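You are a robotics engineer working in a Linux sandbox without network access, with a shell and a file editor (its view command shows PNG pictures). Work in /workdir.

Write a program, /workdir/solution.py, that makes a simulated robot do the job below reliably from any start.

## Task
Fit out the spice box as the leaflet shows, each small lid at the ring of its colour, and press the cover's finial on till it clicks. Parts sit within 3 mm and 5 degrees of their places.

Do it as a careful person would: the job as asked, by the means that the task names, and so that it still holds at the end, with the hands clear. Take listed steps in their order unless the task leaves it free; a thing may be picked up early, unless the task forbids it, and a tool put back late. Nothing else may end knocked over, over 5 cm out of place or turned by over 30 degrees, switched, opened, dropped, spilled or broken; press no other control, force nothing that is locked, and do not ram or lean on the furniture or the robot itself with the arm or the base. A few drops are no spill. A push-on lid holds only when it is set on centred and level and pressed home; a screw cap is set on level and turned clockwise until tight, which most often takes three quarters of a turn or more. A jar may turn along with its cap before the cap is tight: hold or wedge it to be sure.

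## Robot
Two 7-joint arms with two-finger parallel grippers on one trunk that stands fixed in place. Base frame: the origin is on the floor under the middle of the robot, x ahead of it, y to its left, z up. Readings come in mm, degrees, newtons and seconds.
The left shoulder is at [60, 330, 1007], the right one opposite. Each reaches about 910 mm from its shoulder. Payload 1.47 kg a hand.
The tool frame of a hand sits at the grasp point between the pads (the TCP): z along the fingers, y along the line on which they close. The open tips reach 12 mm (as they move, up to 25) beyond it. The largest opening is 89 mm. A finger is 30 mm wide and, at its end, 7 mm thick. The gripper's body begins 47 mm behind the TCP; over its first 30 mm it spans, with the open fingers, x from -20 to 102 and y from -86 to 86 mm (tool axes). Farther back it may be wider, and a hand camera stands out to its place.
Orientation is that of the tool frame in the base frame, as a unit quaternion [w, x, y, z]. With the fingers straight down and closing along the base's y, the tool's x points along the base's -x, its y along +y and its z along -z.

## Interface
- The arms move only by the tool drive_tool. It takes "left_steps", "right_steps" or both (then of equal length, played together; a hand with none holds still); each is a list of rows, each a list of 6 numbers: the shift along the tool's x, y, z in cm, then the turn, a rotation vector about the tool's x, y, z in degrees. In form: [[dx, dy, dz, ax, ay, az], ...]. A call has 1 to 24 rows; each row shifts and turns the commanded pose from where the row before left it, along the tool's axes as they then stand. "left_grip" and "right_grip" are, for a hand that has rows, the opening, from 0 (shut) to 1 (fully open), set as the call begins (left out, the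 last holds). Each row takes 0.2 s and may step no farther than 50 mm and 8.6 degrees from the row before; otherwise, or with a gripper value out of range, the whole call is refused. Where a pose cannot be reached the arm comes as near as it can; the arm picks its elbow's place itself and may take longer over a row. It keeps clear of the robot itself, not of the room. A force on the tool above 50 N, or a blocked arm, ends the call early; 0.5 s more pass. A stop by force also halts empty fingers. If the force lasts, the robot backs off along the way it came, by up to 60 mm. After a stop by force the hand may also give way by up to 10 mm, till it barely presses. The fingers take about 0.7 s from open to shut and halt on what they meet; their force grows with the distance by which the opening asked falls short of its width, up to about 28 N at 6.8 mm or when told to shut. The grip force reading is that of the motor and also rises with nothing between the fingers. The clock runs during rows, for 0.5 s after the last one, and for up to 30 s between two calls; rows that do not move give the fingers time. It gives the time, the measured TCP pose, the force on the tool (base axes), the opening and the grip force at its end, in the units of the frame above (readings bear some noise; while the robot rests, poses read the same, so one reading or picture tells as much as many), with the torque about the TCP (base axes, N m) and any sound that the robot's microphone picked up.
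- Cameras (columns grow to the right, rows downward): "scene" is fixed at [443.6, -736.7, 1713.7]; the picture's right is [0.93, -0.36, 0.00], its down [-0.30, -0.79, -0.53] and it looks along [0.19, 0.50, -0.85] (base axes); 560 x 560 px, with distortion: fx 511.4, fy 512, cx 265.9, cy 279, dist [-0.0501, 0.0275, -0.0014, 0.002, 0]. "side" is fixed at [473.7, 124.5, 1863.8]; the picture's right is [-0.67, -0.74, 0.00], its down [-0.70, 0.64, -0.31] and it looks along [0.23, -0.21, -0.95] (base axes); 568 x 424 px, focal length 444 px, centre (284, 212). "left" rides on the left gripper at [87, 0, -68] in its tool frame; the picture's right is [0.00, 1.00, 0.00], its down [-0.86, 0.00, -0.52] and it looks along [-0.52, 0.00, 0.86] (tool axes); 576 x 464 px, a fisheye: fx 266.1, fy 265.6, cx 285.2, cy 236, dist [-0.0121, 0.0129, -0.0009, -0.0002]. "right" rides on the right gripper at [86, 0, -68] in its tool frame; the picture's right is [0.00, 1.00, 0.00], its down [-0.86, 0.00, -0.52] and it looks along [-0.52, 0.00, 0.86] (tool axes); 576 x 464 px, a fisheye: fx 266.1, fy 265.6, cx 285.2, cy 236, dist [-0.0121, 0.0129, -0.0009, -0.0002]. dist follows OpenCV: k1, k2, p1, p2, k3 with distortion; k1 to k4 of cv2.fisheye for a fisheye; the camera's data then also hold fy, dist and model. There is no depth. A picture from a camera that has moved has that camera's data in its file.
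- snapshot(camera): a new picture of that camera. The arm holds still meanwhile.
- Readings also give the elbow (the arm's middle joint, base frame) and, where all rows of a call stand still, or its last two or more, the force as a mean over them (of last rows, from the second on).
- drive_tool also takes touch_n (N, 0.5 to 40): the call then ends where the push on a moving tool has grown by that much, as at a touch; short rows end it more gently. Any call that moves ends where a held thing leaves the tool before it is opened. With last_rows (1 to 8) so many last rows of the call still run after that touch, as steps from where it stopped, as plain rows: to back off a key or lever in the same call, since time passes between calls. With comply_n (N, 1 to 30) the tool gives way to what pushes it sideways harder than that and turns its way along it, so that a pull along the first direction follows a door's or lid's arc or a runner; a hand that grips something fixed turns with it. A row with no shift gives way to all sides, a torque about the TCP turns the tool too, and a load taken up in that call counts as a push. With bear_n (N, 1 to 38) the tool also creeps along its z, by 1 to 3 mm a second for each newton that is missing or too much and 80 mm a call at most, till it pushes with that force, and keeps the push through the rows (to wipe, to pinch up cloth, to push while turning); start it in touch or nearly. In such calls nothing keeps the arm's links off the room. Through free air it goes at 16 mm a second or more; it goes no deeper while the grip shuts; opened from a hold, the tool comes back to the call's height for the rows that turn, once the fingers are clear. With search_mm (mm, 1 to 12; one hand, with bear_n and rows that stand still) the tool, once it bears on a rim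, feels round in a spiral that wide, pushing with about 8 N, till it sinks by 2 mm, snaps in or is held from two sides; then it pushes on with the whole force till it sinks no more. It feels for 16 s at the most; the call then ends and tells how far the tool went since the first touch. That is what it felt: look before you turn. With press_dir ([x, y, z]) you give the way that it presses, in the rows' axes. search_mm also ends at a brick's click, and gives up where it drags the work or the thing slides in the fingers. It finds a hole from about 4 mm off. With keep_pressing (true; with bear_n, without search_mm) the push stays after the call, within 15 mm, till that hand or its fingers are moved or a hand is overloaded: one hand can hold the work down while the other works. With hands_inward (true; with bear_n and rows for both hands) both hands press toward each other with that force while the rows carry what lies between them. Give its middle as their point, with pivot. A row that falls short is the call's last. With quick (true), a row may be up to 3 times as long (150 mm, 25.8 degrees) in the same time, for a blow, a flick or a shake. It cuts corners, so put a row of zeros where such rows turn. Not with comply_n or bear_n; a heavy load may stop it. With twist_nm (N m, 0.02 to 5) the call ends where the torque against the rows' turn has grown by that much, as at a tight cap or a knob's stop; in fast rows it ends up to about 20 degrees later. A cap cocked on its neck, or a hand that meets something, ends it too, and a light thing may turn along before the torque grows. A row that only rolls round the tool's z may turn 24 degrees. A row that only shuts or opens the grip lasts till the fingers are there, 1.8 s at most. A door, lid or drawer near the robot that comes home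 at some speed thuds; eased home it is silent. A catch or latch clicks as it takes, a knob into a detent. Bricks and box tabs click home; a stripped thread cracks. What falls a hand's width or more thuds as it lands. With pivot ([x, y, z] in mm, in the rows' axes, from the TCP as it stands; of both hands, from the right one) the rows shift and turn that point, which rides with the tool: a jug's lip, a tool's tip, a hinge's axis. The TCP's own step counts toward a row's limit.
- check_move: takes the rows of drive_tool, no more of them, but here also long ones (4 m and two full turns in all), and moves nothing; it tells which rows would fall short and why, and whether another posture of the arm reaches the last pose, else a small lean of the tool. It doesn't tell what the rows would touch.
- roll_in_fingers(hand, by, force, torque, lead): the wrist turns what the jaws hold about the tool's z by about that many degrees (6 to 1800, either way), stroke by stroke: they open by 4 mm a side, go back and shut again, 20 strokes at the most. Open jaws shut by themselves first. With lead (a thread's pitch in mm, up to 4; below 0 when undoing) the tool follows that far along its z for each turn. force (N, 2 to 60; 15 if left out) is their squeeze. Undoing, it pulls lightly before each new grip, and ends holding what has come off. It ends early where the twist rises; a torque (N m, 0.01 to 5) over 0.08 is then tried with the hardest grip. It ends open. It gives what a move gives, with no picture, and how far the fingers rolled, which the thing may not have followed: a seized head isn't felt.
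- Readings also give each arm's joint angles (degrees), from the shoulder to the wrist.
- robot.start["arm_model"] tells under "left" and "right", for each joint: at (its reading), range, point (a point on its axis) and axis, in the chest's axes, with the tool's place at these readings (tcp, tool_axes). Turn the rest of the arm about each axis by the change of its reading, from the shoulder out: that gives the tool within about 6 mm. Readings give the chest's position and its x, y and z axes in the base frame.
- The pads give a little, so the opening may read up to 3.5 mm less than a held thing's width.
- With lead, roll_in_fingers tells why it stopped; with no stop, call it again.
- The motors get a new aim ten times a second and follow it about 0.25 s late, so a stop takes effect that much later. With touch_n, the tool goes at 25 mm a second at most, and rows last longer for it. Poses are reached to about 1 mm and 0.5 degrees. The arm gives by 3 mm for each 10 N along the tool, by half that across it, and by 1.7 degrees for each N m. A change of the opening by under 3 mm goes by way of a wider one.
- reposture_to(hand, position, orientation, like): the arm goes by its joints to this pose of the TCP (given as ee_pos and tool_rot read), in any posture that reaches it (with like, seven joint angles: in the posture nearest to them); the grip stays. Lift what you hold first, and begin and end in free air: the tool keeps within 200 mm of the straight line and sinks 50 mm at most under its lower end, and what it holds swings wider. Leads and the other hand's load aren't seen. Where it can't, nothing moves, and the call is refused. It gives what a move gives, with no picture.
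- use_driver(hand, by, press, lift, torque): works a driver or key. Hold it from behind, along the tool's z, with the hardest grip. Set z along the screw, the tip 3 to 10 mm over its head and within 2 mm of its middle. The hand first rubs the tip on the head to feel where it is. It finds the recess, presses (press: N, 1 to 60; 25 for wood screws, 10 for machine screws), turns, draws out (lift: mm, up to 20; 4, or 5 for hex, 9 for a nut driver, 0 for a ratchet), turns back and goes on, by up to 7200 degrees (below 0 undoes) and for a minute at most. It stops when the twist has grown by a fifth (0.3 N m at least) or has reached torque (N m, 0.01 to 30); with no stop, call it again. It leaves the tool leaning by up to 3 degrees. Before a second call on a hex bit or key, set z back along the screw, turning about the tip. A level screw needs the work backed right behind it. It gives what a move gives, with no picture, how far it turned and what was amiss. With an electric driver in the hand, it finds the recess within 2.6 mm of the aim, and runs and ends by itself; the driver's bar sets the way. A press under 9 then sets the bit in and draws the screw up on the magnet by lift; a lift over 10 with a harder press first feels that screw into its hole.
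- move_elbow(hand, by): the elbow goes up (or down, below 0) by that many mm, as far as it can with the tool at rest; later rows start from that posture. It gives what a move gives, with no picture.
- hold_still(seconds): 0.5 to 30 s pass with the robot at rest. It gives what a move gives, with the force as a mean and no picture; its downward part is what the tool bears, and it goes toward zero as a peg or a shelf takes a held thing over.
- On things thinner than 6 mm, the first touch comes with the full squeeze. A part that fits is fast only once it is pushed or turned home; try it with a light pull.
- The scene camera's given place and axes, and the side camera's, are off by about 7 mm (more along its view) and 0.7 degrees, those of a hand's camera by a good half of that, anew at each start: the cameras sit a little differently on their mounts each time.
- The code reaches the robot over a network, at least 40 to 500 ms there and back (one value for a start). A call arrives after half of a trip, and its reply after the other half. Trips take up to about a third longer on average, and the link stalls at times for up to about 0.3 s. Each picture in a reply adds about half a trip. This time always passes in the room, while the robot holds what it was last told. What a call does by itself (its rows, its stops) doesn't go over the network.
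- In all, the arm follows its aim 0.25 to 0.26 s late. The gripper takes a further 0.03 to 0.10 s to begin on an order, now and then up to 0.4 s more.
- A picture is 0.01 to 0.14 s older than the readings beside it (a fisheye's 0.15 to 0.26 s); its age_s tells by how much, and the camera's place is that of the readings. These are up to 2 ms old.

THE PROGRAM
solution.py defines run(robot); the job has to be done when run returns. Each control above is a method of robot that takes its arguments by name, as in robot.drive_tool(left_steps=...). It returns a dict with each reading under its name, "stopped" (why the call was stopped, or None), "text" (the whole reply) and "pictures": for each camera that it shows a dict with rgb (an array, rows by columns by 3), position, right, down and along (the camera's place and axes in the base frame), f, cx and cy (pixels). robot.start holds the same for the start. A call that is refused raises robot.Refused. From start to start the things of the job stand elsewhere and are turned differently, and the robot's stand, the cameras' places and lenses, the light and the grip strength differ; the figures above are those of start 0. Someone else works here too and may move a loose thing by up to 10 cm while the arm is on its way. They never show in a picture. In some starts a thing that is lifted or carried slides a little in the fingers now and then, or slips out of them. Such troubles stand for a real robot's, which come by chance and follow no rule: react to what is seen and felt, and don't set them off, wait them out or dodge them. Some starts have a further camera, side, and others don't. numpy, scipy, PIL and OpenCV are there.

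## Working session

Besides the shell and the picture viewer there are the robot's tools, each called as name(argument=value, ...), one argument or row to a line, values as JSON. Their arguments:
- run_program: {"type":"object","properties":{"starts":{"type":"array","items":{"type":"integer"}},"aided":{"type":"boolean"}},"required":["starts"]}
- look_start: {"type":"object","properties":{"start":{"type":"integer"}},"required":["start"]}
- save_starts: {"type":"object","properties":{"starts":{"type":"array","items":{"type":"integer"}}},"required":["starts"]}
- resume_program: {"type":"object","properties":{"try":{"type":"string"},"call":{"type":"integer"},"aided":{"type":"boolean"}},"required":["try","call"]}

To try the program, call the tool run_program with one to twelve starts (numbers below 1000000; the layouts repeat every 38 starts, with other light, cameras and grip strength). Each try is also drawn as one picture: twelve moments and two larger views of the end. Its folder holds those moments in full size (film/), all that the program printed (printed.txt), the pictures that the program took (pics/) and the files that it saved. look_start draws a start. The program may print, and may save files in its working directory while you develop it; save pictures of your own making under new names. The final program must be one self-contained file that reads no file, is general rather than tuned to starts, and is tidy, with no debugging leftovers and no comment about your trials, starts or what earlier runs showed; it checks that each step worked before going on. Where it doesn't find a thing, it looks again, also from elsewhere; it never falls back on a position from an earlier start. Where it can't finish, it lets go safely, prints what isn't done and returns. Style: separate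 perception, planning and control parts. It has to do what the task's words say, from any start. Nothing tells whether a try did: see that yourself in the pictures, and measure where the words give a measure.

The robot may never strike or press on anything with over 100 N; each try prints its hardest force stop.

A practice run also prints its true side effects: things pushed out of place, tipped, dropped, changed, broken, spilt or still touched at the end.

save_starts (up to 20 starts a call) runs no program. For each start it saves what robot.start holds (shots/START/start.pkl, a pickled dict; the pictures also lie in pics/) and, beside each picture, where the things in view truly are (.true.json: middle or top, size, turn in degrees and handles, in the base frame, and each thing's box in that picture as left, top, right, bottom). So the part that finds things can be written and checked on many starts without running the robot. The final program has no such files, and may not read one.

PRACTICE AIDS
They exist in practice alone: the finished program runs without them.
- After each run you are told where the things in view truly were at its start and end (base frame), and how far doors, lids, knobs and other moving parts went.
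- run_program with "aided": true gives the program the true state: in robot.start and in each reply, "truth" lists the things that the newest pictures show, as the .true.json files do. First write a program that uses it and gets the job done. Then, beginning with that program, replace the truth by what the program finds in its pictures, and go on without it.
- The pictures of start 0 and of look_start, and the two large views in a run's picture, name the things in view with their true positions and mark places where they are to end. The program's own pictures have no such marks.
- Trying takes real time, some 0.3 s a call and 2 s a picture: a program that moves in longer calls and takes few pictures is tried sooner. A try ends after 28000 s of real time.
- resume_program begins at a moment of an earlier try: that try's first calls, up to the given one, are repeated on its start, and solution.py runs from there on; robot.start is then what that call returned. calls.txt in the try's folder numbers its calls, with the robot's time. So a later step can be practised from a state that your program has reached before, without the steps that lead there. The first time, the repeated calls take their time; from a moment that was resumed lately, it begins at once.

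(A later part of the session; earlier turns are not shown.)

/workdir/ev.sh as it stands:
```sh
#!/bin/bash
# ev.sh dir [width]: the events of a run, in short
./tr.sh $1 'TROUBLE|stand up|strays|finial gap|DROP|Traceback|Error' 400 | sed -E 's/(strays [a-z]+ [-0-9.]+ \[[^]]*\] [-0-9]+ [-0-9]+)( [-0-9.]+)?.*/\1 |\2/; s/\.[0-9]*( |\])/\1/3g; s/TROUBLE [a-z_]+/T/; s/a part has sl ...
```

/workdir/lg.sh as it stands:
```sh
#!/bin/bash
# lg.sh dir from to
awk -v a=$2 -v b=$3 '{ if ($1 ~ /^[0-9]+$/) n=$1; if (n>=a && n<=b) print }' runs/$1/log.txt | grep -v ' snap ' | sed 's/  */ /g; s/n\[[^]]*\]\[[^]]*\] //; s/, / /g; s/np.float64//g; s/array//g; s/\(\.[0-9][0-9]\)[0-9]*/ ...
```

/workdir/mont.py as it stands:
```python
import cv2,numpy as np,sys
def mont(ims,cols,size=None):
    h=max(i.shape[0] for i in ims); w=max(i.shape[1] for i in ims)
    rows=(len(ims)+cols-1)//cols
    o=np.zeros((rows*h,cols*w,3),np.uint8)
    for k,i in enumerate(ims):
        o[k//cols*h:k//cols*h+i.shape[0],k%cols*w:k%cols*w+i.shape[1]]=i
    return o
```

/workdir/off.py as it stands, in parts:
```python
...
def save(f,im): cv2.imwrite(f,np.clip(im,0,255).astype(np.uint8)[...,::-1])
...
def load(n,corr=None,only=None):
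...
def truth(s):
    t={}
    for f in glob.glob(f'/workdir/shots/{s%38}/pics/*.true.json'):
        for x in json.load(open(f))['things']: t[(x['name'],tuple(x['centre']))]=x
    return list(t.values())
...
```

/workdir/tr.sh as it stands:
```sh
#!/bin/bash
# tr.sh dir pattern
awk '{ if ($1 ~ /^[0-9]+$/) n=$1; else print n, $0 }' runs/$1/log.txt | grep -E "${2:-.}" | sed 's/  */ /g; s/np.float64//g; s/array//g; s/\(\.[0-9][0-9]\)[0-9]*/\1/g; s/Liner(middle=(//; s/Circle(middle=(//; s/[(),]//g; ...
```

```bash
cd /workdir; ./lg.sh 035_start12 26 110 210
```

```text
26 68.7 l 13 {'grip': 1.0} [723.4 -110.6 896.7] F [0.3 -0.5 0.0] o 88.7 0.0 [ 8 59 44 66 -55 36 26] 
 # box Circle(middle=([ 769.75 -149.89 769.94]) score=0.68)
29 73.6 l 6 {'grip': 1.0} [720.1 -92.9 832.1] F [0.2 0.2 1.0] o 88.7 0.0 [ 0 66 49 71 -57 29 9] 
 # box Circle(middle=([ 769.54 -149.78 769.94]) score=0.70) 0.68
32 79.3 l 11 {'grip': 1.0} [755.2 177.0 894.1] F [-0.2 -0.1 0.4] o 88.7 0.1 [-23 42 42 95 -56 24 36] 
 # liner Liner(middle=([830.77 156.98 763.94]) notch=(25.5) score=0.81)
 # liner_pose 8 0.06 [832.06 156.99 755.29] 0.39
35 85.4 l 5 {'grip': 1.0} [752.3 173.5 827.8] F [-0.6 0.1 0.5] o 88.7 0.0 [-17 46 33 95 -64 17 44] 
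 # liner_pose 8 0.04 [831.89 156.89 755.62] 0.08
38 91.5 l 8 {'grip': 0.94} [791.3 177.2 791.5] F [-0.9 -1.0 0.7] o 84.3 0.1 [-22 62 38 85 -65 8 23] 
39 93.7 l 6 {'grip': 0.94} [721.5 192.3 920.0] F [0.2 0.3 -1.5] o 84.3 0.1 [-41 40 54 107 -57 13 21] 
40 96.2 l 0 [721.7 191.9 919.7] F [-0.9 -0.8 0.1] o 84.3 0.1 [-12 26 26 112 19 4 -38] 
41 98.7 l 7 [792.0 178.7 790.6] F [0.0 0.3 -0.6] o 84.3 0.1 [ -4 52 20 91 14 -1 -37] 
42 100.8 l 6 {'touch_n': 4} [787.4 177.6 770.0] F [0.1 0.8 1.1] o 84.3 0.0 [ -4 55 21 91 13 -4 -38] 
43 103.1 l 1 {'grip': 0.0} [787.9 177.9 772.6] F [0.4 -0.4 3.4] o 59.9 27.2 [ -4 54 20 92 13 -4 -38] 
44 105.2 l 6 [787.0 176.9 819.8] F [-0.2 -0.1 -1.2] o 59.1 25.6 [ -4 48 20 94 14 0 -36] 
45 109.1 l 14 [738.1 -112.9 819.5] F [0.3 -0.1 -1.1] o 58.5 24.1 [ 20 61 19 69 6 13 -33] 
 # TROUBLE seat_liner the liner does not go into the box 111.0
48 117.0 l 19 [792.0 177.1 789.7] F [0.7 -0.3 0.0] o 58.2 23.8 [ -4 53 20 91 10 -1 -35] 
49 119.0 l 6 {'touch_n': 4} [791.1 177.2 776.4] F [-0.4 -0.3 0.0] o 58.2 23.3 [ -4 54 20 91 10 -3 -34] row 5 (left hand): the force on the tool changed by as much as was asked; t 
50 120.3 l 1 {'grip': 0.94} [791.0 177.1 776.3] F [0.2 -0.9 -0.2] o 84.1 0.2 [ -4 54 20 91 10 -3 -34] 
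51 122.1 l 4 [789.7 179.4 900.4] F [-0.7 0.2 0.3] o 84.1 0.1 [ -4 39 18 94 11 9 -30] 
52 123.4 r 1 [469.8 -479.9 1019.9] F [1.1 -0.3 0.0] o 88.7 0.0 [-16 -30 -5 150 2 25 -7] 
53 125.2 l 5 {'grip': 1.0} [709.9 195.7 893.7] F [-0.2 -0.2 0.1] o 88.8 0.0 [ 16 25 -4 113 8 8 -6] 
 # liner Liner(middle=([825.7  156.2  763.94]) notch=(19.5) score=0.81)
 # liner_pose 8 0.07 [829.39 154.7 755.07] 0.39
56 131.6 l 6 {'grip': 1.0} [751.3 174.5 830.5] F [0.3 0.1 0.4] o 88.8 0.0 [ 16 39 -3 101 8 5 -6] 
 # liner_pose 8 0.04 [829.12 154.44 755.8 ] 0.08
59 138.2 l 11 {'grip': 1.0} [721.5 -111.8 893.8] F [-0.1 1.0 0.0] o 88.8 0.1 [34 50 -1 70 1 25 -1] 
 # box Circle(middle=([ 726.95 -301.92 769.94]) score=0.29)
62 143.0 l 5 {'grip': 1.0} [668.6 -222.8 894.3] F [0.3 -0.4 -0.6] o 88.8 0.0 [42 57 1 58 -1 30 1] 
 # box Circle(middle=([ 713.05 -339.53 769.94]) score=0.76)
65 148.1 l 7 {'grip': 1.0} [651.7 -249.1 833.6] F [-0.9 -0.1 0.7] o 88.8 0.0 [ 36 65 14 54 0 28 -22] 
 # box Circle(middle=([ 713.11 -339.58 769.94]) score=0.75) 8.03
68 154.5 l 14 {'grip': 1.0} [753.1 174.0 895.9] F [-0.3 0.1 -0.4] o 88.8 0.1 [ 18 32 -6 100 8 13 -6] 
 # liner Liner(middle=([827.77 154.98 763.94]) notch=(21.0) score=0.81)
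 # liner_pose 8 0.04 [829.13 154.64 755.32] 0.22
71 160.8 l 5 {'grip': 1.0} [749.2 174.4 832.4] F [-0.1 -0.5 0.0] o 88.8 0.1 [ 16 39 -3 101 10 6 -8] 
 # liner_pose 8 0.04 [829.06 154.45 755.77] 0.06
 # TROUBLE seat_liner the liner or the box is out of reach 162.8
74 166.2 l 3 [750.4 174.3 898.3] F [-0.3 -0.4 0.2] o 88.8 0.1 [ 17 32 -5 100 8 13 -6] 
75 167.3 r 1 [469.8 -480.0 1019.8] F [-1.0 0.1 0.3] o 88.7 0.0 [-16 -30 -5 150 2 25 -7] 
76 169.1 l 4 {'grip': 1.0} [670.1 193.3 893.4] F [1.0 -0.7 0.0] o 88.8 0.2 [ 18 19 -5 122 8 4 -6] 
 # liner Liner(middle=([824.5  155.3  763.94]) notch=(21.0) score=0.82)
 # liner_pose 8 0.08 [829.35 154.51 754.94] 0.29
79 175.8 l 7 {'grip': 1.0} [750.8 171.3 829.2] F [0.4 -0.4 -1.1] o 88.8 0.1 [ 16 39 -3 101 8 5 -7] 
 # liner_pose 8 0.06 [828.9 154.46 755.5 ] 0.65
82 182.4 l 11 {'grip': 1.0} [719.5 -109.8 895.5] F [-0.4 -0.2 -0.3] o 88.8 0.2 [36 48 -3 73 4 24 -2] 
 # box Circle(middle=([ 725.31 -301.56 769.94]) score=0.27)
85 187.2 l 5 {'grip': 1.0} [666.1 -222.7 893.8] F [-0.1 -0.7 0.9] o 88.8 0.1 [43 56 -1 58 2 30 -1] 
 # box Circle(middle=([ 713.15 -339.77 769.94]) score=0.75)
88 192.2 l 7 {'grip': 1.0} [654.5 -248.9 834.2] F [-0.7 0.4 0.2] o 88.8 0.0 [ 36 66 12 52 3 29 -24] 
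 # box Circle(middle=([ 713.05 -339.48 769.94]) score=0.74) 7.97
91 198.8 l 14 {'grip': 1.0} [752.9 175.5 893.4] F [0.3 0.4 0.2] o 88.8 0.1 [ 18 33 -6 100 9 13 -7] 
 # liner Liner(middle=([827.77 154.98 763.94]) notch=(21.0) score=0.81)
 # liner_pose 8 0.04 [829.22 154.74 755.46] 0.29
94 204.8 l 5 {'grip': 1.0} [749.7 173.9 829.7] F [-0.3 -0.5 -0.5] o 88.8 0.0 [ 17 39 -3 101 10 5 -8] 
 # liner_pose 8 0.03 [828.93 154.24 755.6 ] 0.01
 # TROUBLE seat_liner the liner or the box is out of reach 206.7
97 209.9 l 3 [749.5 174.4 900.7] F [0.5 0.6 0.2] o 88.8 0.1 [ 20 31 -7 100 11 14 -8] 
98 211.0 r 1 [469.7 -479.8 1019.9] F [-0.5 -0.6 0.0] o 88.7 0.1 [-16 -30 -5 150 2 25 -7] 
99 212.8 l 4 {'grip': 1.0} [672.3 189.8 893.8] F [-0.5 0.2 -0.1] o 88.8 0.2 [ 21 19 -7 121 11 5 -9] 
 # liner Liner(middle=([824.5  154.9  763.94]) notch=(19.5) score=0.82)
 # liner_pose 8 0.09 [829.63 154.34 754.92] 0.32
102 219.5 l 7 {'grip': 1.0} [750.8 174.7 831.9] F [0.1 -0.1 -0.1] o 88.8 0.0 [ 17 39 -4 101 12 6 -9] 
 # liner_pose 8 0.04 [829.08 154.77 755.6 ] 0.11
105 226.2 l 11 {'grip': 1.0} [718.8 -110.2 892.6] F [-0.5 -0.3 0.5] o 88.8 0.1 [36 49 -3 72 4 24 -3] 
 # box Circle(middle=([ 724.38 -301.12 769.94]) score=0.29)
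108 231.0 l 5 {'grip': 1.0} [665.7 -223.3 895.9] F [0.4 -0.4 -1.4] o 88.8 0.0 [43 56 -2 58 2 30 0] 
 # box Circle(middle=([ 713.09 -339.72 769.94]) score=0.74)
```

View /workdir/runs/035_start12/film.png

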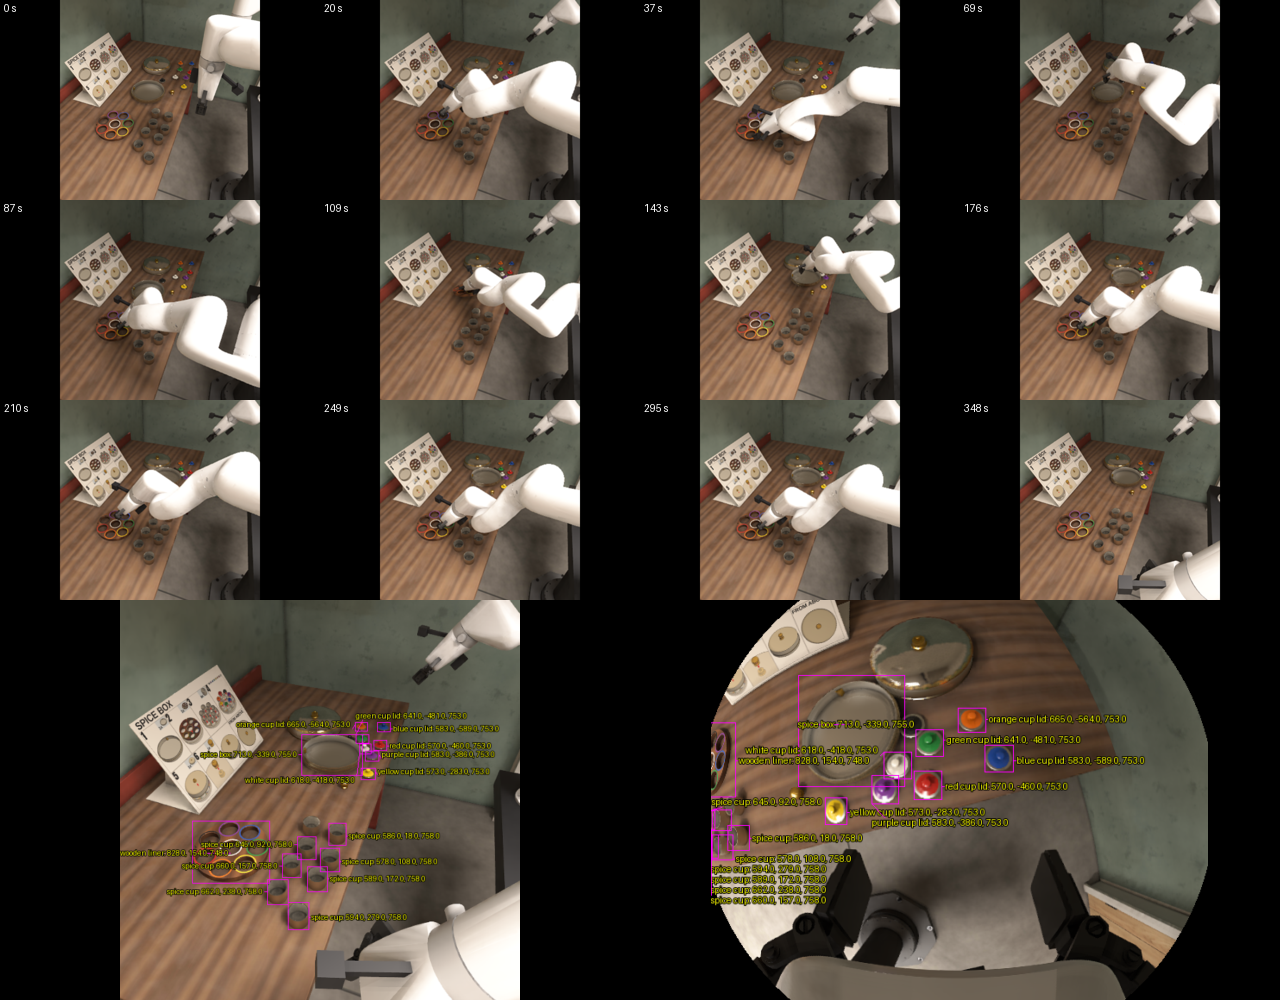

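```bash
cd /workdir && ls runs/035_start12/pics | sed -n 1,30p | tr '\n' ' '; ls runs/035_start12/film; grep -n "snap" runs/035_start12/log.txt | sed -n 10,14p; sed -n '/^43 /,/^50 /p' runs/035_start12/log.txt | cut -c1-220; cat off.py
```

```text
000_left.json 000_left.png 000_right.json 000_right.png 000_scene.json 000_scene.png 000_side.json 000_side.png 010_left.json 010_left.png 014_left.json 014_left.png 018_left.json 018_left.png 022_left.json 022_left.png 025_left.json 025_left.png 029_left.json 029_left.png 033_left.json 033_left.png 037_left.json 037_left.png 041_left.json 041_left.png 045_left.json 045_left.png 049_left.json 049_left.png 00_0s.png
01_20s.png
02_37s.png
03_69s.png
04_87s.png
05_109s.png
06_143s.png
07_176s.png
08_210s.png
09_249s.png
10_295s.png
11_348s.png
28:34 snap left
32:37 snap left
42:47 snap left
50:55 snap left
54:58 snap left
43 103.1 l 1 {'grip': 0.0} [787.9, 177.9, 772.6] n[0.3 0.1 2.7][ 0.2 -0.1  0.5] F [0.4, -0.4, 3.4] o 59.9 27.2 [ -4  54  20  92  13  -4 -38]  
44 105.2 l 6  [787.0, 176.9, 819.8] n[-0.7 -1.1 -0.1][-0.2 -0.   0.2] F [-0.2, -0.1, -1.2] o 59.1 25.6 [ -4  48  20  94  14   0 -36]  
45 109.1 l 14  [738.1, -112.9, 819.5] n[-1.6 -0.6  1. ][-0.3  0.1  0.1] F [0.3, -0.1, -1.1] o 58.5 24.1 [ 20  61  19  69   6  13 -33]  
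47 snap left
   # TROUBLE seat_liner the liner does not go into the box  111.0
48 117.0 l 19  [792.0, 177.1, 789.7] n[-0.9 -0.8 -0.2][ 0.1  0.1 -0.1] F [0.7, -0.3, 0.0] o 58.2 23.8 [ -4  53  20  91  10  -1 -35]  
49 119.0 l 6 {'touch_n': 4} [791.1, 177.2, 776.4] n[0. 0. 0.][0. 0. 0.] F [-0.4, -0.3, 0.0] o 58.2 23.3 [ -4  54  20  91  10  -3 -34] row 5 (left hand): the force on the tool changed by as much as was asked; t 
50 120.3 l 1 {'grip': 0.94} [791.0, 177.1, 776.3] n[-0.1 -0.1 -0.1][0. 0. 0.] F [0.2, -0.9, -0.2] o 84.1 0.2 [ -4  54  20  91  10  -3 -34]  
import pickle,time,sys,glob,os,json
exec(''.join(open(f).read() for f in sorted(glob.glob('/workdir/src/*.py'))))
from mont import mont
np.set_printoptions(suppress=True,precision=2,linewidth=190)
def trace(*a): print('  #',*a)
def q2R(q): return Rotation.from_quat(np.roll(q,-1)).as_matrix()
def save(f,im): cv2.imwrite(f,np.clip(im,0,255).astype(np.uint8)[...,::-1])
def rundir(n): return glob.glob(f'/workdir/runs/{int(n):03d}_*')[0] if isinstance(n,int) else '/workdir/runs/'+n
def corrections(n):
    import re
    out=[]
    for l in open(rundir(n)+'/log.txt'):
        m=re.search(r'calibrated (\w+ )?\[(.*?)\]',l)
        if m: out.append(((m.group(1) or '').strip(),np.array(m.group(2).split(),float)))
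    return {(h or ('left','right')[min(i,1)]):c for i,(h,c) in enumerate(out)}
def load(n,corr=None,only=None):
    d=rundir(n); st,pics,shots=pickle.load(open(d+'/shots.pkl','rb'))
    M={h:Mount(pics[h],Pose(np.array(st[h+'_ee_pos']),q2R(st[h+'_tool_rot']))) for h in('left','right')}
    if os.path.exists(d+'/mounts.pkl'):
        for h,(p,a) in pickle.load(open(d+'/mounts.pkl','rb')).items(): M[h].place,M[h].axes=np.array(p),np.array(a)
    for h,c in (corrections(n) if corr is None else corr).items(): M[h].correction=np.array(c,float)
    V={}; files=sorted((f for f in glob.glob(d+'/pics/*.png') if not os.path.basename(f).startswith('000')),key=lambda f:int(os.path.basename(f).split('_')[0]))
    files=files[len(files)-len(shots):]
    for f,(k,c,p,tcp,o,truth) in zip(files,shots):
        if c in M and (only is None or k in only):
            V[k]=View(dict(p,rgb=cv2.imread(f)[...,::-1]),M[c],np.array(tcp),o); V[k].truth=truth; V[k].cam=c; V[k].opening=o
    return V
def truth(s):
    t={}
    for f in glob.glob(f'/workdir/shots/{s%38}/pics/*.true.json'):
        for x in json.load(open(f))['things']: t[(x['name'],tuple(x['centre']))]=x
    return list(t.values())
def ortho(v,mid,half,step=0.25): return v.sample(grid_around(np.array(mid,float),half,step))[0][::-1,::-1]
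def polar(v,mid,r0,r1,step=0.1,n=1080):
    return v.sample(np.array(mid,float)+heading(np.linspace(-180,180,n,endpoint=False))[None]*np.arange(r0,r1,step)[:,None,None])[0]
```

```bash
cd /workdir && python3 - <<'E'
from off import *
V=load('035_start12',only=(47,))
a=V[47].image
b=cv2.imread('runs/035_start12/film/05_109s.png')[...,::-1]
b=cv2.resize(b,(464,464))
save('v/c.png',np.hstack([a,b]))
print([ (t['name'],t['centre']) for t in (V[47].truth[0] or []) if 'liner' in t['name'] or 'box' in t['name']])
E
# openings with the liner in all runs
for d in runs/0[23]*; do [ -f $d/log.txt ] && awk -v d=$d '$3=="l" && /o (5[5-9]|6[01])\.[0-9] 2/ {match($0,/ o [0-9.]+/); s=s substr($0,RSTART+2,RLENGTH-2)} /liner gap/ && !g {g=$0} END{if(s) print d, substr(s,1,40), substr(g,1,120)}' $d/log.txt; done | sed 's/array//g; s/  */ /g' | cut -c6-150 | tail -62
```

```text
[('spice box', [713.0, -339.0, 755.0]), ('wooden liner', [761.0, -145.0, 778.0])]
024_start28 59.7 59.7 59.7 59.7 59.7 59.7 59.4 # liner gap -0.18 (([ 1. , -0.83, -0.1 ]), ([-0.29, -0.1 , -0.59]))
024_start3 60.8 60.8 60.8 60.8 60.8 # liner gap 0.1 (([ 0.71, -1.45, 0.2 ]), ([-0.03, -0.09, 0.09]))
024_start4 61.1 61.1 61.1 61.1 61.1 61.1 61.1 61.1 # liner gap -0.16 (([ 0.36, -0.11, -0.16]), ([0.01, 0.1 , 0.1 ]))
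024_start5 60.0 59.5 59.5 59.5 59.5 59.5 59.5 59.5 # liner gap -0.49 (([-0.45, 1.26, -0.27]), ([-0.23, -0.05, -0.4 ]))
026_start10 60.4 60.4 60.4 61.4 61.4 61.4 61.4 60.3 # liner gap -0.45 (([ 1.27, 0.06, -0.36]), ([-0.14, -0.03, 0.24]))
026_start11 60.3 60.3 60.3 60.3 60.3 60.3 60.3 60.3 # liner gap -0.37 (([ 0.97, -1.63, -0.19]), ([-0.29, -0.1 , -0.22]))
026_start12 60.3 60.3 60.3 60.3 60.3 # liner gap -0.25 (([ 0.33, 0.44, -0.16]), ([-0.17, 0.07, -0.33]))
026_start13 60.4 60.4 60.4 60.4 60.4 60.4 60.4 60.4 # liner gap -0.21 (([-0.01, 0.49, -0.06]), ([-0.13, 0.04, 0.08]))
026_start6 60.4 60.4 60.4 60.4 60.4 60.4 60.4 # liner gap -0.44 (([ 0.04, -0.22, -0.23]), ([-0.17, -0.12, 0.01]))
026_start7 60.8 60.7 60.7 60.7 60.7 60.7 60.7 # liner gap -0.12 (([ 0.08, 0.48, -0.09]), ([-0.14, -0.01, -0.12]))
026_start8 61.1 61.1 61.1 61.1 61.1 # liner gap -0.4 (([-0.18, 0.31, -0.29]), ([-0.21, -0.07, -0.06]))
026_start9 60.1 60.1 60.1 60.1 60.1 60.1 # liner gap -0.58 (([ 0.72, 0.24, -0.3 ]), ([-0.3 , -0.05, -0.28]))
027_start13 60.8 60.8 60.8 60.8 60.8 60.8 60.7 # liner gap -0.31 (([ 0.24, 0.71, -0.24]), ([-0.12, 0.02, 0.13]))
027_start5 61.3 60.7 60.7 60.7 60.7 60.7 60.7 60.7 # liner gap 11.54 (([-0.79, 0.93, 11.9 ]), ([-0.14, -0.27, 0.17]))
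027_start7 60.5 60.5 60.5 60.5 60.5 60.5 # liner gap -0.16 (([-0.23, 0.28, -0.24]), ([-0.16, 0.12, 0.29]))
030_start14 60.2 60.2 60.2 60.2 60.2 # liner gap -0.56 (([ 0.8 , 0.23, -0.42]), ([-0.27, -0.03, -0.19]))
030_start15 60.5 60.5 60.5 60.5 60.5 59.9 # liner gap -0.3 (([-0.38, 0.82, -0.21]), ([-0.2 , 0.02, -0.06]))
030_start16 60.0 60.0 60.0 60.0 60.0 60.0 60.0 60.0 # liner gap -0.65 (([ 0.18, 0.31, -0.36]), ([-0.27, 0.01, -0.24]))
030_start17 61.2 61.2 61.2 61.2 61.2 61.2 # liner gap -0.3 (([ 0.25, -1.18, -0.13]), ([-0.36, -0.14, -0.12]))
030_start18 60.2 60.2 60.2 60.2 60.2 60.2 60.2 60.2 # liner gap -0.1 (([0.56, 0. , 0.06]), ([-0.17, -0.02, -0.13]))
030_start19 60.9 60.9 60.9 60.9 60.9 60.9 60.9 60.9 # liner gap 23.93 (([ 0.58, -0.14, 24.25]), ([ 0.02, -0.24, 0.08]))
030_start20 60.4 60.4 60.4 60.4 60.4 60.4 60.4 # liner gap -0.55 (([-0.69, -0.17, -0.37]), ([-0.15, -0.07, 0.22]))
032_start21 60.8 60.8 60.8 60.8 60.8 # liner gap -0.8 (([-0.69, 0.52, -0.41]), ([-0.31, -0.16, -0.3 ]))
032_start22 61.1 61.1 61.1 61.1 61.1 61.1 61.1 61.1 # liner gap 24.98 (([ 1.57, -0.81, 24.87]), ([-0.44, -0.3 , 0.14]))
032_start23 61.5 61.5 61.5 61.5 61.5 61.5 61.5 61.5 # liner gap -0.33 (([ 0.2 , 0.59, -0.23]), ([-0.2 , -0. , 0.05]))
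032_start24 60.9 60.9 60.9 60.9 60.9 60.9 # liner gap 0.07 (([-0.67, -0.31, 0.14]), ([-0.03, 0.06, -0.28]))
032_start25 60.3 60.3 60.3 60.3 60.3 60.3 # liner gap -0.26 (([ 0.83, -0.69, -0.08]), ([-0.25, -0.11, -0.25]))
032_start26 60.9 60.9 60.9 60.9 60.9 60.4 60.4 60.4 # liner gap 22.81 (([-1.47, 1.09, 20.03]), ([ 2.52, 2.13, -0.64]))
032_start27 60.9 60.9 59.8 59.8 59.8 59.8 # liner gap -0.53 (([-0.74, -0.13, 1.01]), ([ 0.16, -0.66, 0.75]))
032_start29 60.3 60.3 60.2 60.2 60.2 60.2 60.2 # liner gap -0.79 (([-0.2 , 0.31, -0.51]), ([-0.3 , -0.07, -0.14]))
032_start30 60.3 60.3 60.3 60.3 60.3 60.3 # liner gap -0.46 (([-0.49, 0.58, -0.41]), ([-0.18, -0. , -0.01]))
032_start31 60.4 60.4 60.4 60.4 60.4 60.4 60.4 60.4 # liner gap 0.0 (([0.49, 0.24, 0.1 ]), ([-0.17, 0.03, 0.02]))
033_start32 60.9 60.3 60.3 60.3 60.3 60.3 60.3 # liner gap -0.41 (([-0.12, 1.08, -0.34]), ([-0.25, 0.02, -0.47]))
033_start33 60.7 60.7 60.7 60.7 60.7 60.7 60.7 60.7 # liner gap -0.28 (([ 0.83, -0.3 , 0.07]), ([-0.14, -0.19, -0.05]))
033_start34 60.6 60.6 60.6 60.6 60.6 60.6 # liner gap -0.23 (([-0.5 , 1.06, -0.09]), ([-0.21, -0.2 , -0.13]))
033_start35 60.9 60.4 60.4 60.4 60.4 60.4 60.4 60.4 # liner gap -0.25 (([-0.81, -0.45, -0.1 ]), ([-0.13, 0.02, -0.1 ]))
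034_start0 60.7 60.7 59.9 59.9 59.6 # liner gap -0.42 (([-0.83, 1.03, -0.15]), ([-0.06, 0.12, -0.36]))
034_start12 60.5 60.2 60.2 60.2 60.2 60.2 60.2 60.2 # liner gap -0.04 (([-0.42, -0.42, 0.06]), ([-0.12, 0. , -0.32]))
034_start2 60.7 60.7 60.7 60.8 60.8 60.8 60.8 60.8 # liner gap 0.16 (([-0.17, -0.26, -0.1 ]), ([-0.46, -0.31, -0.47]))
034_start32 60.7 60.4 60.4 60.4 60.4 # liner gap -0.39 (([ 0.02, 0.24, -0.28]), ([-0.12, -0.01, -0.66]))
034_start36 61.2 61.2 61.2 61.2 
034_start37 60.9 60.9 60.9 60.7 60.7 60.7 60.7 60.7 # liner gap -0.23 (([-0.03, 0.23, -0.16]), ([-0.07, -0.02, -0.04]))
034_start5 60.4 60.4 60.6 60.4 60.4 60.4 60.4 60.4 # liner gap 21.81 (([-2.61, 0.99, 15.01]), ([ 4.26, 3.65, -0.85]))
034_start9 60.5 59.9 59.9 59.9 59.9 59.9 # liner gap -0.29 (([ 0.59, 0.61, -0.07]), ([-0.22, 0.1 , -0.24]))
035_start1 60.6 60.6 60.6 60.6 60.6 60.6 # liner gap -0.22 (([-0.57, -0.1 , -0.25]), ([-0.08, 0.02, 0.01]))
035_start10 60.9 60.5 60.5 60.5 60.5 60.5 60.5 60.5 # liner gap -0.41 (([ 0.84, -0.39, -0.18]), ([-0.19, -0.15, -0.2 ]))
035_start12 59.9 59.1 58.5 58.2 58.2 
035_start13 60.3 59.9 59.9 59.9 59.9 # liner gap -0.3 (([ 0.21, 0.62, -0.07]), ([-0.1 , -0.12, -0.24]))
035_start28 60.4 59.9 59.9 59.9 59.9 59.9 59.7 59.7 # liner gap 0.19 (([-0.68, -0.16, -0.24]), ([-0.39, -0.42, -1.55]))
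035_start3 60.9 60.9 60.9 60.9 60.9 60.9 60.9 # liner gap -0.21 (([-0.14, -0.47, -0.15]), ([-0.09, 0.01, -0.62]))
035_start4 61.1 61.1 61.1 61.1 61.1 61.1 61.1 61.1 # liner gap -0.34 (([ 0.34, 0.11, -0.22]), ([-0.11, 0.02, -0.3 ]))
035_start6 60.5 60.5 60.5 60.5 60.5 60.5 # liner gap -0.5 (([ 0.49, -1.23, -0.27]), ([-0.07, -0.13, 0.28]))
035_start8 60.9 60.9 60.9 60.9 60.9 # liner gap -0.12 (([ 0.37, -0.21, -0.04]), ([-0.08, 0.01, 0.1 ]))
```

View /workdir/v/c.png

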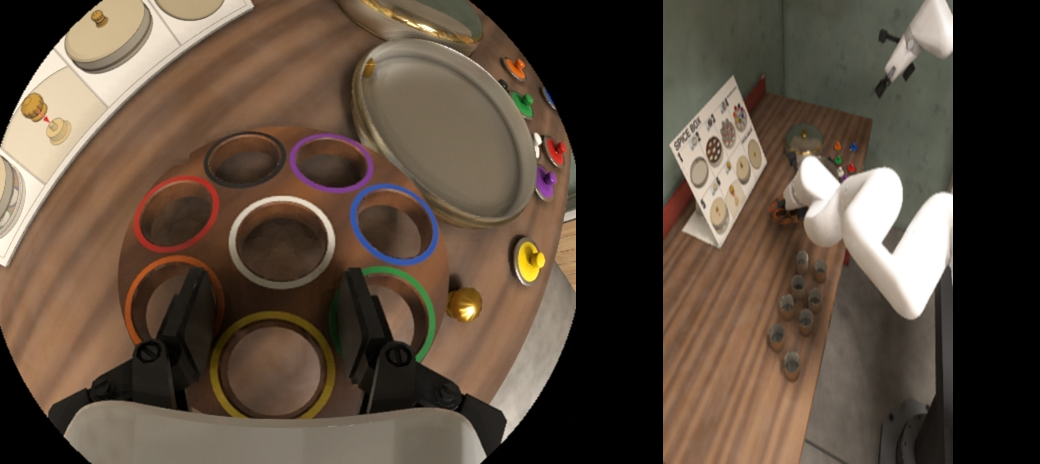

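```bash
cd /workdir && python3 - <<'E'
import glob,re,numpy as np
rows=[]
for f in sorted(glob.glob('runs/0[23]*/log.txt')):
    L=[l for l in open(f) if re.match(r'\d+ [\d.]+ l ',l)]
    for i,l in enumerate(L[2:-2],2):
        m=re.search(r"'grip': 0.0\}.* o ([\d.]+)",l)
        if m and 55<float(m.group(1))<64:
            P=lambda l:np.array(eval(re.search(r'\[[-\d.]+, [-\d.]+, [-\d.]+\]',l).group(0)))
            O=lambda l:float(re.search(r' o ([\d.]+)',l).group(1))
            n=re.search(r'n\[(.*?)\]',L[i-1]).group(1); n0=re.search(r'n\[(.*?)\]',L[i-2]).group(1)
            J=re.findall(r'\[([-\d ]+)\]',l)[-1]
            rows.append((np.hypot(*(P(l)-P(L[i-2]))[:2]),f[5:-8],(P(l)-P(L[i-2])).round(1),n0,n,O(l),O(L[i+1]),O(L[i+2]),J))
rows.sort(key=lambda r:-r[0])
for r in rows[:12]: print(*r[1:])
print(len(rows),np.percentile([r[0] for r in rows],[50,90]))
E
sed -n '/^38 /,/^43 /p' runs/035_start12/log.txt | cut -c1-220; for s in 1 3 4 6 8 10 13 28; do echo "== $s"; ./ev.sh 035_start$s 120 | grep -v strays; done
```

```text
032_start22 [  7.1   7.2 -19.7] -4.9 -2.9  0.  -2.7 -0.4 -1.5 61.1 61.1 61.1  5 52  9 96 -3 -8 -8
034_start5 [  1.2  -6.3 -19.7] -0.8  2.6 -1.3  0.3 -0.2 -0.7 60.6 60.4 60.4  -3  53  19  97 -11  -8 -14
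026_start11 [  4.2   4.8 -19.2] -2.6 -1.9 -0.1 -0.8  0.9  0.7 60.3 60.3 60.3  -2  53  18  96  -7  -8 -16
035_start10 [ -0.5  -5.4 -21.4]  0.3  2.4 -0.  -0.5 -0.6 -0.1 60.9 0.0 0.0 -26  71  46  79 -51  13  -8
032_start24 [  4.5   2.4 -20. ] -1.3 -1.5  0.4  0.5 -0.  -0.9 60.9 60.9 60.9  -4  54  19  98  -9 -14 -15
030_start15 [  2.3  -4.2 -21. ] -1.1  1.5 -0.9 -0.2 -1.1 -0.2 60.5 60.5 60.5   0  55  17  92  -3  -5 -19
035_start12 [ -4.1  -0.8 -18. ]  2.4  0.  -0.7 -0.2 -0.2  0.1 59.9 59.1 58.5  -4  54  20  92  13  -4 -38
035_start28 [ -2.   -3.6 -17.6]  2.1  1.1 -0.2  0.7 -0.4 -1.3 60.4 59.9 59.9  -1  57  11  92 -24 -18   4
034_start5 [-3.5 -1.1 -0.3]  0.2  0.5 -1.6 -0.3  0.2 -0.8 60.4 60.4 74.7  -2  52  18  97  -7  -8 -15
032_start26 [ -0.7   3.6 -21.8]  1.5 -2.   1.3  1.9 -0.6 -0.2 60.9 60.9 60.9   7  56  13  86  21  -4 -36
035_start10 [ -1.5   3.3 -21.6]  0.6 -0.5  0.2 -0.2  0.6 -0.6 60.5 60.5 60.5 -29  73  50  79 -55  15  -9
030_start19 [  3.3  -0.8 -21.7] -1.7  0.3  0.4 -0.3  0.3  0.5 60.9 60.9 60.9   3  55  15  89  18  -4 -35
59 [2.1        4.29956136]
38 91.5 l 8 {'grip': 0.94} [791.3, 177.2, 791.5] n[ 0.2 -0.1 -0.6][-0.  -0.1  0.1] F [-0.9, -1.0, 0.7] o 84.3 0.1 [-22  62  38  85 -65   8  23]  
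39 93.7 l 6 {'grip': 0.94} [721.5, 192.3, 920.0] n[-1.4  0.6 -0.7][-0.  -0.1  0.1] F [0.2, 0.3, -1.5] o 84.3 0.1 [-41  40  54 107 -57  13  21]  
40 96.2 l 0  [721.7, 191.9, 919.7] n[ 0.2 -0.2 -0.2][-0.1 -0.1 -0.2] F [-0.9, -0.8, 0.1] o 84.3 0.1 [-12  26  26 112  19   4 -38]  
41 98.7 l 7  [792.0, 178.7, 790.6] n[ 2.4  0.  -0.7][-0.   0.1  0. ] F [0.0, 0.3, -0.6] o 84.3 0.1 [ -4  52  20  91  14  -1 -37]  
42 100.8 l 6 {'touch_n': 4} [787.4, 177.6, 770.0] n[-0.2 -0.2  0.1][0.2 0.2 0.3] F [0.1, 0.8, 1.1] o 84.3 0.0 [ -4  55  21  91  13  -4 -38]  
43 103.1 l 1 {'grip': 0.0} [787.9, 177.9, 772.6] n[0.3 0.1 2.7][ 0.2 -0.1  0.5] F [0.4, -0.4, 3.4] o 59.9 27.2 [ -4  54  20  92  13  -4 -38]  
== 1
526 DROP cover 50 [777.3 -200.9 916] 0.0
526 T slip [777.3 -200.9 916] 849.4
570 stand up cover [782.17 -201.9 800] 12 -83 0 right cost 1 w 24 z [0 0 -0] x [0 0 0] spot [690 -396 739] z [0 0 -0] x 
684 DROP finial 62.15 [660.6 -185 908] 0.0
684 T slip [660.6 -185.1 908] 1124.3
959 T no loose finial is to be seen 1798.4
1217 T no loose finial is to be seen 2445.9
1446 Traceback most recent call last:
1446 if s.last["clock"] > 3000: raise RuntimeError"cut off"
1446 RuntimeError: cut off
== 3
253 T slip [602.6 163.1 846] 427.8
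569 DROP cover 0 [765.9 -149.6 918] 0.0
569 T slip [765.9 -149.6 918] 930.1
613 stand up cover [771.35 -149.07 796] 0 -169 0 right cost 1 w 24 z [0 0 -0] x [0 0 0] spot [690 -389 740] z [0 0 -0] x
702 T slip [767.9 -150.6 862] 1166.1
746 stand up cover [770.32 -149.75 796] 1 118 0 right cost 1 w 24 z [0 0 -0] x [0 0 0] spot [690 -389 740] z [0 0 -0] x 
859 DROP finial 77.74 [661.5 -212 910] 0.0
859 T slip [661.5 -212.8 910] 1439.7
909 stand up finial [665.9 -300.86 753] 91 123 0 right cost 13 w 26 z [0 -0 -0] x [-0 0 -0] spot [630 -300 740] z [0 0 -
968 finial gap [-0. 0.22 -1] True
== 4
141 T slip [720.1 10.2 842] 253.4
290 T slip [695.7 -87.6 840] 487.3
378 T slip [633.2 282.3 809] 631.3
435 T slip [638.2 223.5 844] 732.2
726 DROP cover 15 [792.6 -164.7 915] 0.1
726 T slip [792.6 -164.7 915] 1194.5
770 stand up cover [794.74 -162.54 798] 7 -78 0 right cost 2 w 24 z [0 0 -0] x [0 0 0] spot [690 -387 739] z [0 0 -0] x 
880 T slip [613. -203.3 866] 1463.0
944 finial gap [-0.42 0.26 -0] True
== 6
238 T the cup is not where it was 419.4
557 DROP cover 30 [772.1 -180.5 920] 0.0
557 T slip [772.1 -180.5 920] 935.5
601 stand up cover [777.15 -182.39 797] 10 -81 0 right cost 1 w 24 z [0 0 -0] x [0 0 0] spot [690 -392 740] z [0 0 -0] x
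713 DROP finial 64.99 [658.3 -183 907] 0.0
713 T slip [658.3 -183.4 907] 1215.0
763 stand up finial [594.71 -202.73 754] 78 34 0 right cost 6 w 26 z [0 -0 -0] x [0 0 0] spot [615 -202 740] z [0 0 -0] 
823 finial gap [-0.07 0.11 -0] True
== 8
484 DROP cover 15 [769.4 -165.6 916] 0.0
484 T slip [769.4 -165.6 916] 763.9
528 stand up cover [774.3 -167.94 798] 9 -82 0 right cost 1 w 24 z [0 0 -0] x [0 0 0] spot [690 -392 740] z [0 0 -0] x [
641 DROP finial 81.29 [639.1 -145 909] 0.0
641 T slip [639.1 -145.1 909] 1036.8
711 finial gap [-0.24 0.16 -0] True
== 10
25 T the views of the liner don't agree 43.5
67 T slip [806.1 173.8 818] 134.7
544 T slip [836.6 -380.3 895] 901.0
644 T slip [568.8 -150.1 865] 1060.2
708 finial gap [-0.55 0.06 -0] True
== 13
156 T slip [728.2 -69. 843] 271.5
298 T slip [617.3 215.6 833] 486.4
614 DROP cover 0 [805.2 -152.8 920] 0.0
614 T slip [805.2 -152.8 920] 954.9
658 stand up cover [822.25 -154.43 798] 9 -18 0 right cost 2 w 24 z [0 0 -0] x [0 0 0] spot [690 -379 739] z [0 0 -0] x 
775 DROP finial 41.24 [716.1 -170 909] 0.2
775 T slip [716.1 -170.5 909] 1215.7
825 stand up finial [673.23 -170.26 753] 178 64 0 right cost 33 w 26 z [0 0 -0] x [0 0 0] spot [615 -170 739] z [0 -0 -0
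831 T slip [665. -171.6 796] 1310.5
884 stand up finial [736.21 -242.58 753] 144 144 0 right cost 239 w 26 z [0 0 -0] x [-0 -0 -0] spot [630 -242 739] z [0 
891 T the fingers missed the fallen finial 1412.7
944 stand up finial [736.3 -243.28 752] 145 150 0 right cost 225 w 26 z [-0 0 -0] x [-0 -0 -0] spot [630 -243 739] z [0 
951 T the fingers missed the fallen finial 1521.5
1004 stand up finial [737.09 -243.75 754] 144 144 0 right cost 239 w 26 z [0 0 -0] x [-0 -0 -0] spot [630 -243 739] z [0
1011 T the fingers missed the fallen finial 1631.1
1068 T the right arm can't get to [733. -246. 805] 1722.6
== 28
128 T the right arm can't get to [824. -140. 842] 232.7
230 T slip [727.6 -78.1 840] 388.9
460 T slip [690.8 -435.6 836] 740.1
663 DROP cover 120 [824.1 -274. 915] 0.0
663 T slip [824.1 -274. 915] 1049.9
707 stand up cover [835.15 -264.26 797] 13 -72 0 right cost 2 w 24 z [0 0 -0] x [0 -0 0] spot [690 -369 739] z [0 0 -0] 
823 DROP finial 42.9 [725.5 -157 910] 0.0
823 T slip [725.5 -157.9 910] 1318.1
873 stand up finial [591.29 -118.55 753] 144 -120 0 right cost 22 w 26 z [0 0 -0] x [0 0 0] spot [630 -118 739] z [-0 -0
883 T the right arm can't get to [630. -103. 795] 1419.0
939 stand up finial [559.19 -250.24 753] 146 -133 0 right cost 22 w 26 z [0 0 -0] x [0 0 0] spot [630 -250 739] z [-0 0 
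983 stand up finial [627.57 -244.37 755] 90 135 0 left cost 6 w 26 z [0 -0 -0] x [0 -0 0] spot [600 -124 739] z [-0 -0 -
1047 finial gap [0.46 0.19 -1] True
```

```bash
cd /workdir && python3 - <<'E'
import glob,re,numpy as np
rows=[]
for f in sorted(glob.glob('runs/0[23]*/log.txt')):
    L=[l for l in open(f) if re.match(r'\d+ [\d.]+ l ',l)]
    for i,l in enumerate(L[2:-2],2):
        m=re.search(r"'grip': 0.0\}.* o ([\d.]+)",l)
        if m and 55<float(m.group(1))<64 and 'touch' in L[i-1] and 'touch' not in L[i-2]:
            O=lambda l:float(re.search(r' o ([\d.]+)',l).group(1))
            N=lambda l:np.array(re.search(r'n\[(.*?)\]',l).group(1).split(),float)
            miss=N(L[i-1])-N(L[i-2]); a=np.radians(-22)
            rows.append((round(miss[0]*np.cos(a)+miss[1]*np.sin(a),1),round(-miss[0]*np.sin(a)+miss[1]*np.cos(a),1),round(miss[2],1),O(l),round(O(L[i+2])-O(l),1),f[5:-8]))
rows.sort()
print(*[' '.join(map(str,r)) for r in rows],sep=' | ')
E
./lg.sh 035_start10 1 26 200 | grep '#'; ./lg.sh 035_start28 120 130 220;  ./lg.sh 035_start13 1060 1072 220
```

```text
-2.3 -1.2 0.8 59.9 -1.4 035_start12 | -1.3 2.4 -2.3 60.3 0.0 032_start25 | -1.2 0.7 -0.8 60.5 0.0 035_start10 | -1.2 1.8 -0.7 60.5 -0.3 034_start12 | -1.0 0.0 -0.9 61.1 0.0 024_start4 | -1.0 0.4 -1.8 60.3 -0.4 035_start13 | -0.9 -0.8 -0.4 60.8 0.0 032_start21 | -0.9 -0.2 -0.4 60.6 0.0 033_start34 | -0.8 -1.4 -0.7 60.6 0.0 035_start1 | -0.7 -1.9 -1.1 60.4 -0.5 035_start28 | -0.7 0.1 -1.2 61.1 0.0 035_start4 | -0.6 -0.1 0.6 60.7 -0.3 034_start32 | -0.6 1.4 -2.6 60.4 0.0 026_start13 | -0.5 -0.9 1.0 60.5 -0.6 034_start9 | -0.5 0.1 0.5 60.2 0.0 030_start18 | -0.4 -0.1 -0.6 61.4 0.0 026_start10 | -0.4 0.1 0.1 60.2 0.0 030_start14 | -0.4 0.3 -0.1 60.8 -60.6 026_start7 | -0.4 0.9 0.9 60.0 0.0 030_start16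 | -0.4 1.0 -0.4 60.8 0.0 034_start2 | -0.3 -1.9 -0.7 59.7 0.0 024_start28 | -0.3 -1.0 1.1 60.1 0.0 026_start9 | -0.3 -0.0 -0.1 60.9 0.0 035_start3 | -0.3 -0.0 0.1 60.9 -1.1 032_start27 | -0.3 0.4 0.9 60.9 -0.6 033_start32 | -0.2 0.5 -0.3 60.9 0.0 035_start8 | -0.2 1.4 -1.5 60.9 0.0 032_start26 | -0.1 0.2 0.9 60.7 0.0 033_start33 | -0.1 0.4 -0.1 61.1 0.0 026_start8 | -0.1 0.7 -0.9 60.9 0.0 034_start37 | -0.1 1.9 -0.1 60.7 0.0 026_start7 | -0.0 0.3 1.0 60.4 0.0 026_start6 | 0.1 0.0 0.5 60.5 0.0 035_start6 | 0.3 0.6 -1.7 60.8 0.0 027_start13 | 0.3 0.8 -0.5 60.4 0.0 030_start20 | 0.4 -3.1 -0.1 60.9 -60.9 035_start10 | 0.4 -0.2 -0.4 60.8 0.0 024_start3 | 0.4 0.5 0.5 60.3 0.0 032_start30 | 0.4 1.1 0.7 60.3 -0.1 032_start29 | 0.5 0.7 -1.6 61.3 -0.6 027_start5 | 0.6 -0.5 0.2 60.5 0.0 027_start7 | 0.6 -0.1 -0.1 60.9 -0.5 033_start35 | 0.6 3.3 0.8 60.3 0.0 026_start11 | 0.8 -0.4 0.4 60.4 0.0 032_start31 | 0.8 -0.0 1.0 60.3 0.0 026_start12 | 0.8 0.3 -1.0 61.5 0.0 032_start23 | 1.0 -0.7 -0.5 61.2 0.0 030_start17 | 1.1 -1.2 -0.2 60.7 0.0 034_start2 | 1.1 2.1 -1.3 60.9 0.0 032_start24 | 1.1 3.1 -1.5 61.1 0.0 032_start22 | 1.2 -0.1 0.5 60.7 -0.8 034_start0 | 1.3 0.5 0.1 60.9 0.0 030_start19 | 1.4 -0.5 0.5 61.2 0.0 034_start36 | 1.4 -0.4 0.8 60.3 0.0 026_start10 | 1.7 1.1 0.5 60.4 0.0 026_start10 | 1.8 -2.1 0.7 60.5 0.0 030_start15 | 2.1 -2.2 0.6 60.6 -0.2 034_start5 | 2.2 0.9 1.5 60.0 -0.5 024_start5
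 # liner Liner(middle=([835. 91. 764.]) notch=(15.0) score=0.72)
 # calibrated left [ 2.74 -0.51 -2.67 -0.02 -0.27 -0.23] Liner(middle=([843.68 147.33 755.56]) notch=(14.02) score=0.63) inf
 # TROUBLE measure_bench the views of the liner don't agree 43.5
 # pick cup Circle(middle=([ 618.17 -109.54 775.89]) score=0.67) [-0.83 0.46 36. ] 42 21.47
122 221.7 r 3 [612.8 -113.6 809.2] F [-0.3 -0.2 0.8] o 66.0 0.0 [ 168 -39 -133 125 51 -31 -62] 
123 223.3 r 5 {'touch_n': 4} [615.9 -110.6 790.4] F [0.4 0.1 0.5] o 66.0 0.1 [ 168 -45 -131 123 51 -36 -65] 
124 225.0 r 1 {'grip': 0.0} [615.7 -110.6 790.3] F [0.4 0.7 -0.2] o 45.7 25.9 [ 168 -45 -131 123 51 -36 -65] 
125 228.6 r 14 [782.6 -133.1 840.4] F [0.0 -0.5 -0.1] o 45.7 26.2 [ 175 -82 -94 49 76 -55 -145] {'right hand out of reac': 'row 11 (row 11: joint 1 at its end (1 is at the shoulder); s'}
126 231.1 r 6 [718.3 -153.4 922.9] F [0.3 -0.4 -0.6] o 45.7 26.0 [ 158 -74 -88 80 75 -65 -130] 
128 232.7 r 8 [783.3 -144.3 870.8] F [-0.3 -0.2 -0.3] o 45.7 25.6 [ 175 -80 -93 46 78 -58 -148] {'right hand out of reac': 'row 4 (row 4: joint 1 at its end (1 is at the shoulder); sho'}
 # TROUBLE fit_next the right arm can't get to [ 824. -140. 842.] 232.7
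129 233.5 l 1 [432.9 523.3 1022.2] F [-0.4 0.9 0.2] o 88.8 0.0 [-17 -34 -12 153 -3 27 -6] 
130 236.8 r 13 [615.6 -112.9 803.9] F [0.6 -0.4 -0.2] o 45.7 25.6 [ 150 -82 -96 115 54 -66 -105] 
1062 1711.0 r 9 {'grip': 1.0} [595.9 -263.2 855.1] F [-0.1 0.9 -0.7] o 89.0 0.1 [ 7 15 0 145 -1 -24 1] 
 # strays finial ((0.16) ([ 717. -225. 754.]) 121 -136) ((0.16) ([ 718. -226. 752.]) 96 -146) ((0.13) ([ 726. -231. 757.]) 92 -102) ((0.11) ([ 721. -230. 762.]) 90 -135)
1065 1719.8 r 13 {'grip': 0.56} [703.6 -275.5 823.7] F [-0.3 0.3 -0.3] o 49.7 0.1 [-57 62 63 106 -49 23 -25] 
 # pick finial Circle(middle=([ 734.96 -243.76 761.74]) score=0.50) [ 1.96 -0.76 22. ] 38 47.36
1068 1722.6 r 3 [728.1 -246.0 806.3] F [-0.2 0.9 1.2] o 49.7 1.0 [-49 65 60 99 -49 23 -24] row 3 (right hand): the force on the tool passed its limit at 50 N (the rea {'stops so far': '1 the hardest at 50 N'}
 # TROUBLE press_finial the right arm can't get to [ 733. -246. 805.] 1722.6
1069 1723.4 l 1 [431.7 520.1 1018.0] F [-0.1 0.5 -0.5] o 88.9 0.1 [ 11 -42 -38 151 -40 33 21] {'stops so far': '1 the hardest at 50 N'}
1070 1724.7 r 4 [729.1 -246.5 898.6] F [0.0 -0.5 0.1] o 49.7 0.0 [-53 58 69 99 -42 31 -25] {'stops so far': '1 the hardest at 50 N'}
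1071 1727.9 r 13 {'grip': 1.0} [467.1 -483.8 1018.2] F [0.5 1.2 -0.2] o 88.7 0.1 [-152 43 133 148 -50 36 29] {'stops so far': '1 the hardest at 50 N'}
1072 1729.1 l 3 {'grip': 1.0} [430.0 520.8 1020.2] F [1.3 -0.4 -0.6] o 88.9 0.0 [ 11 -43 -38 151 -40 34 20] {'stops so far': '1 the hardest at 50 N'}
```

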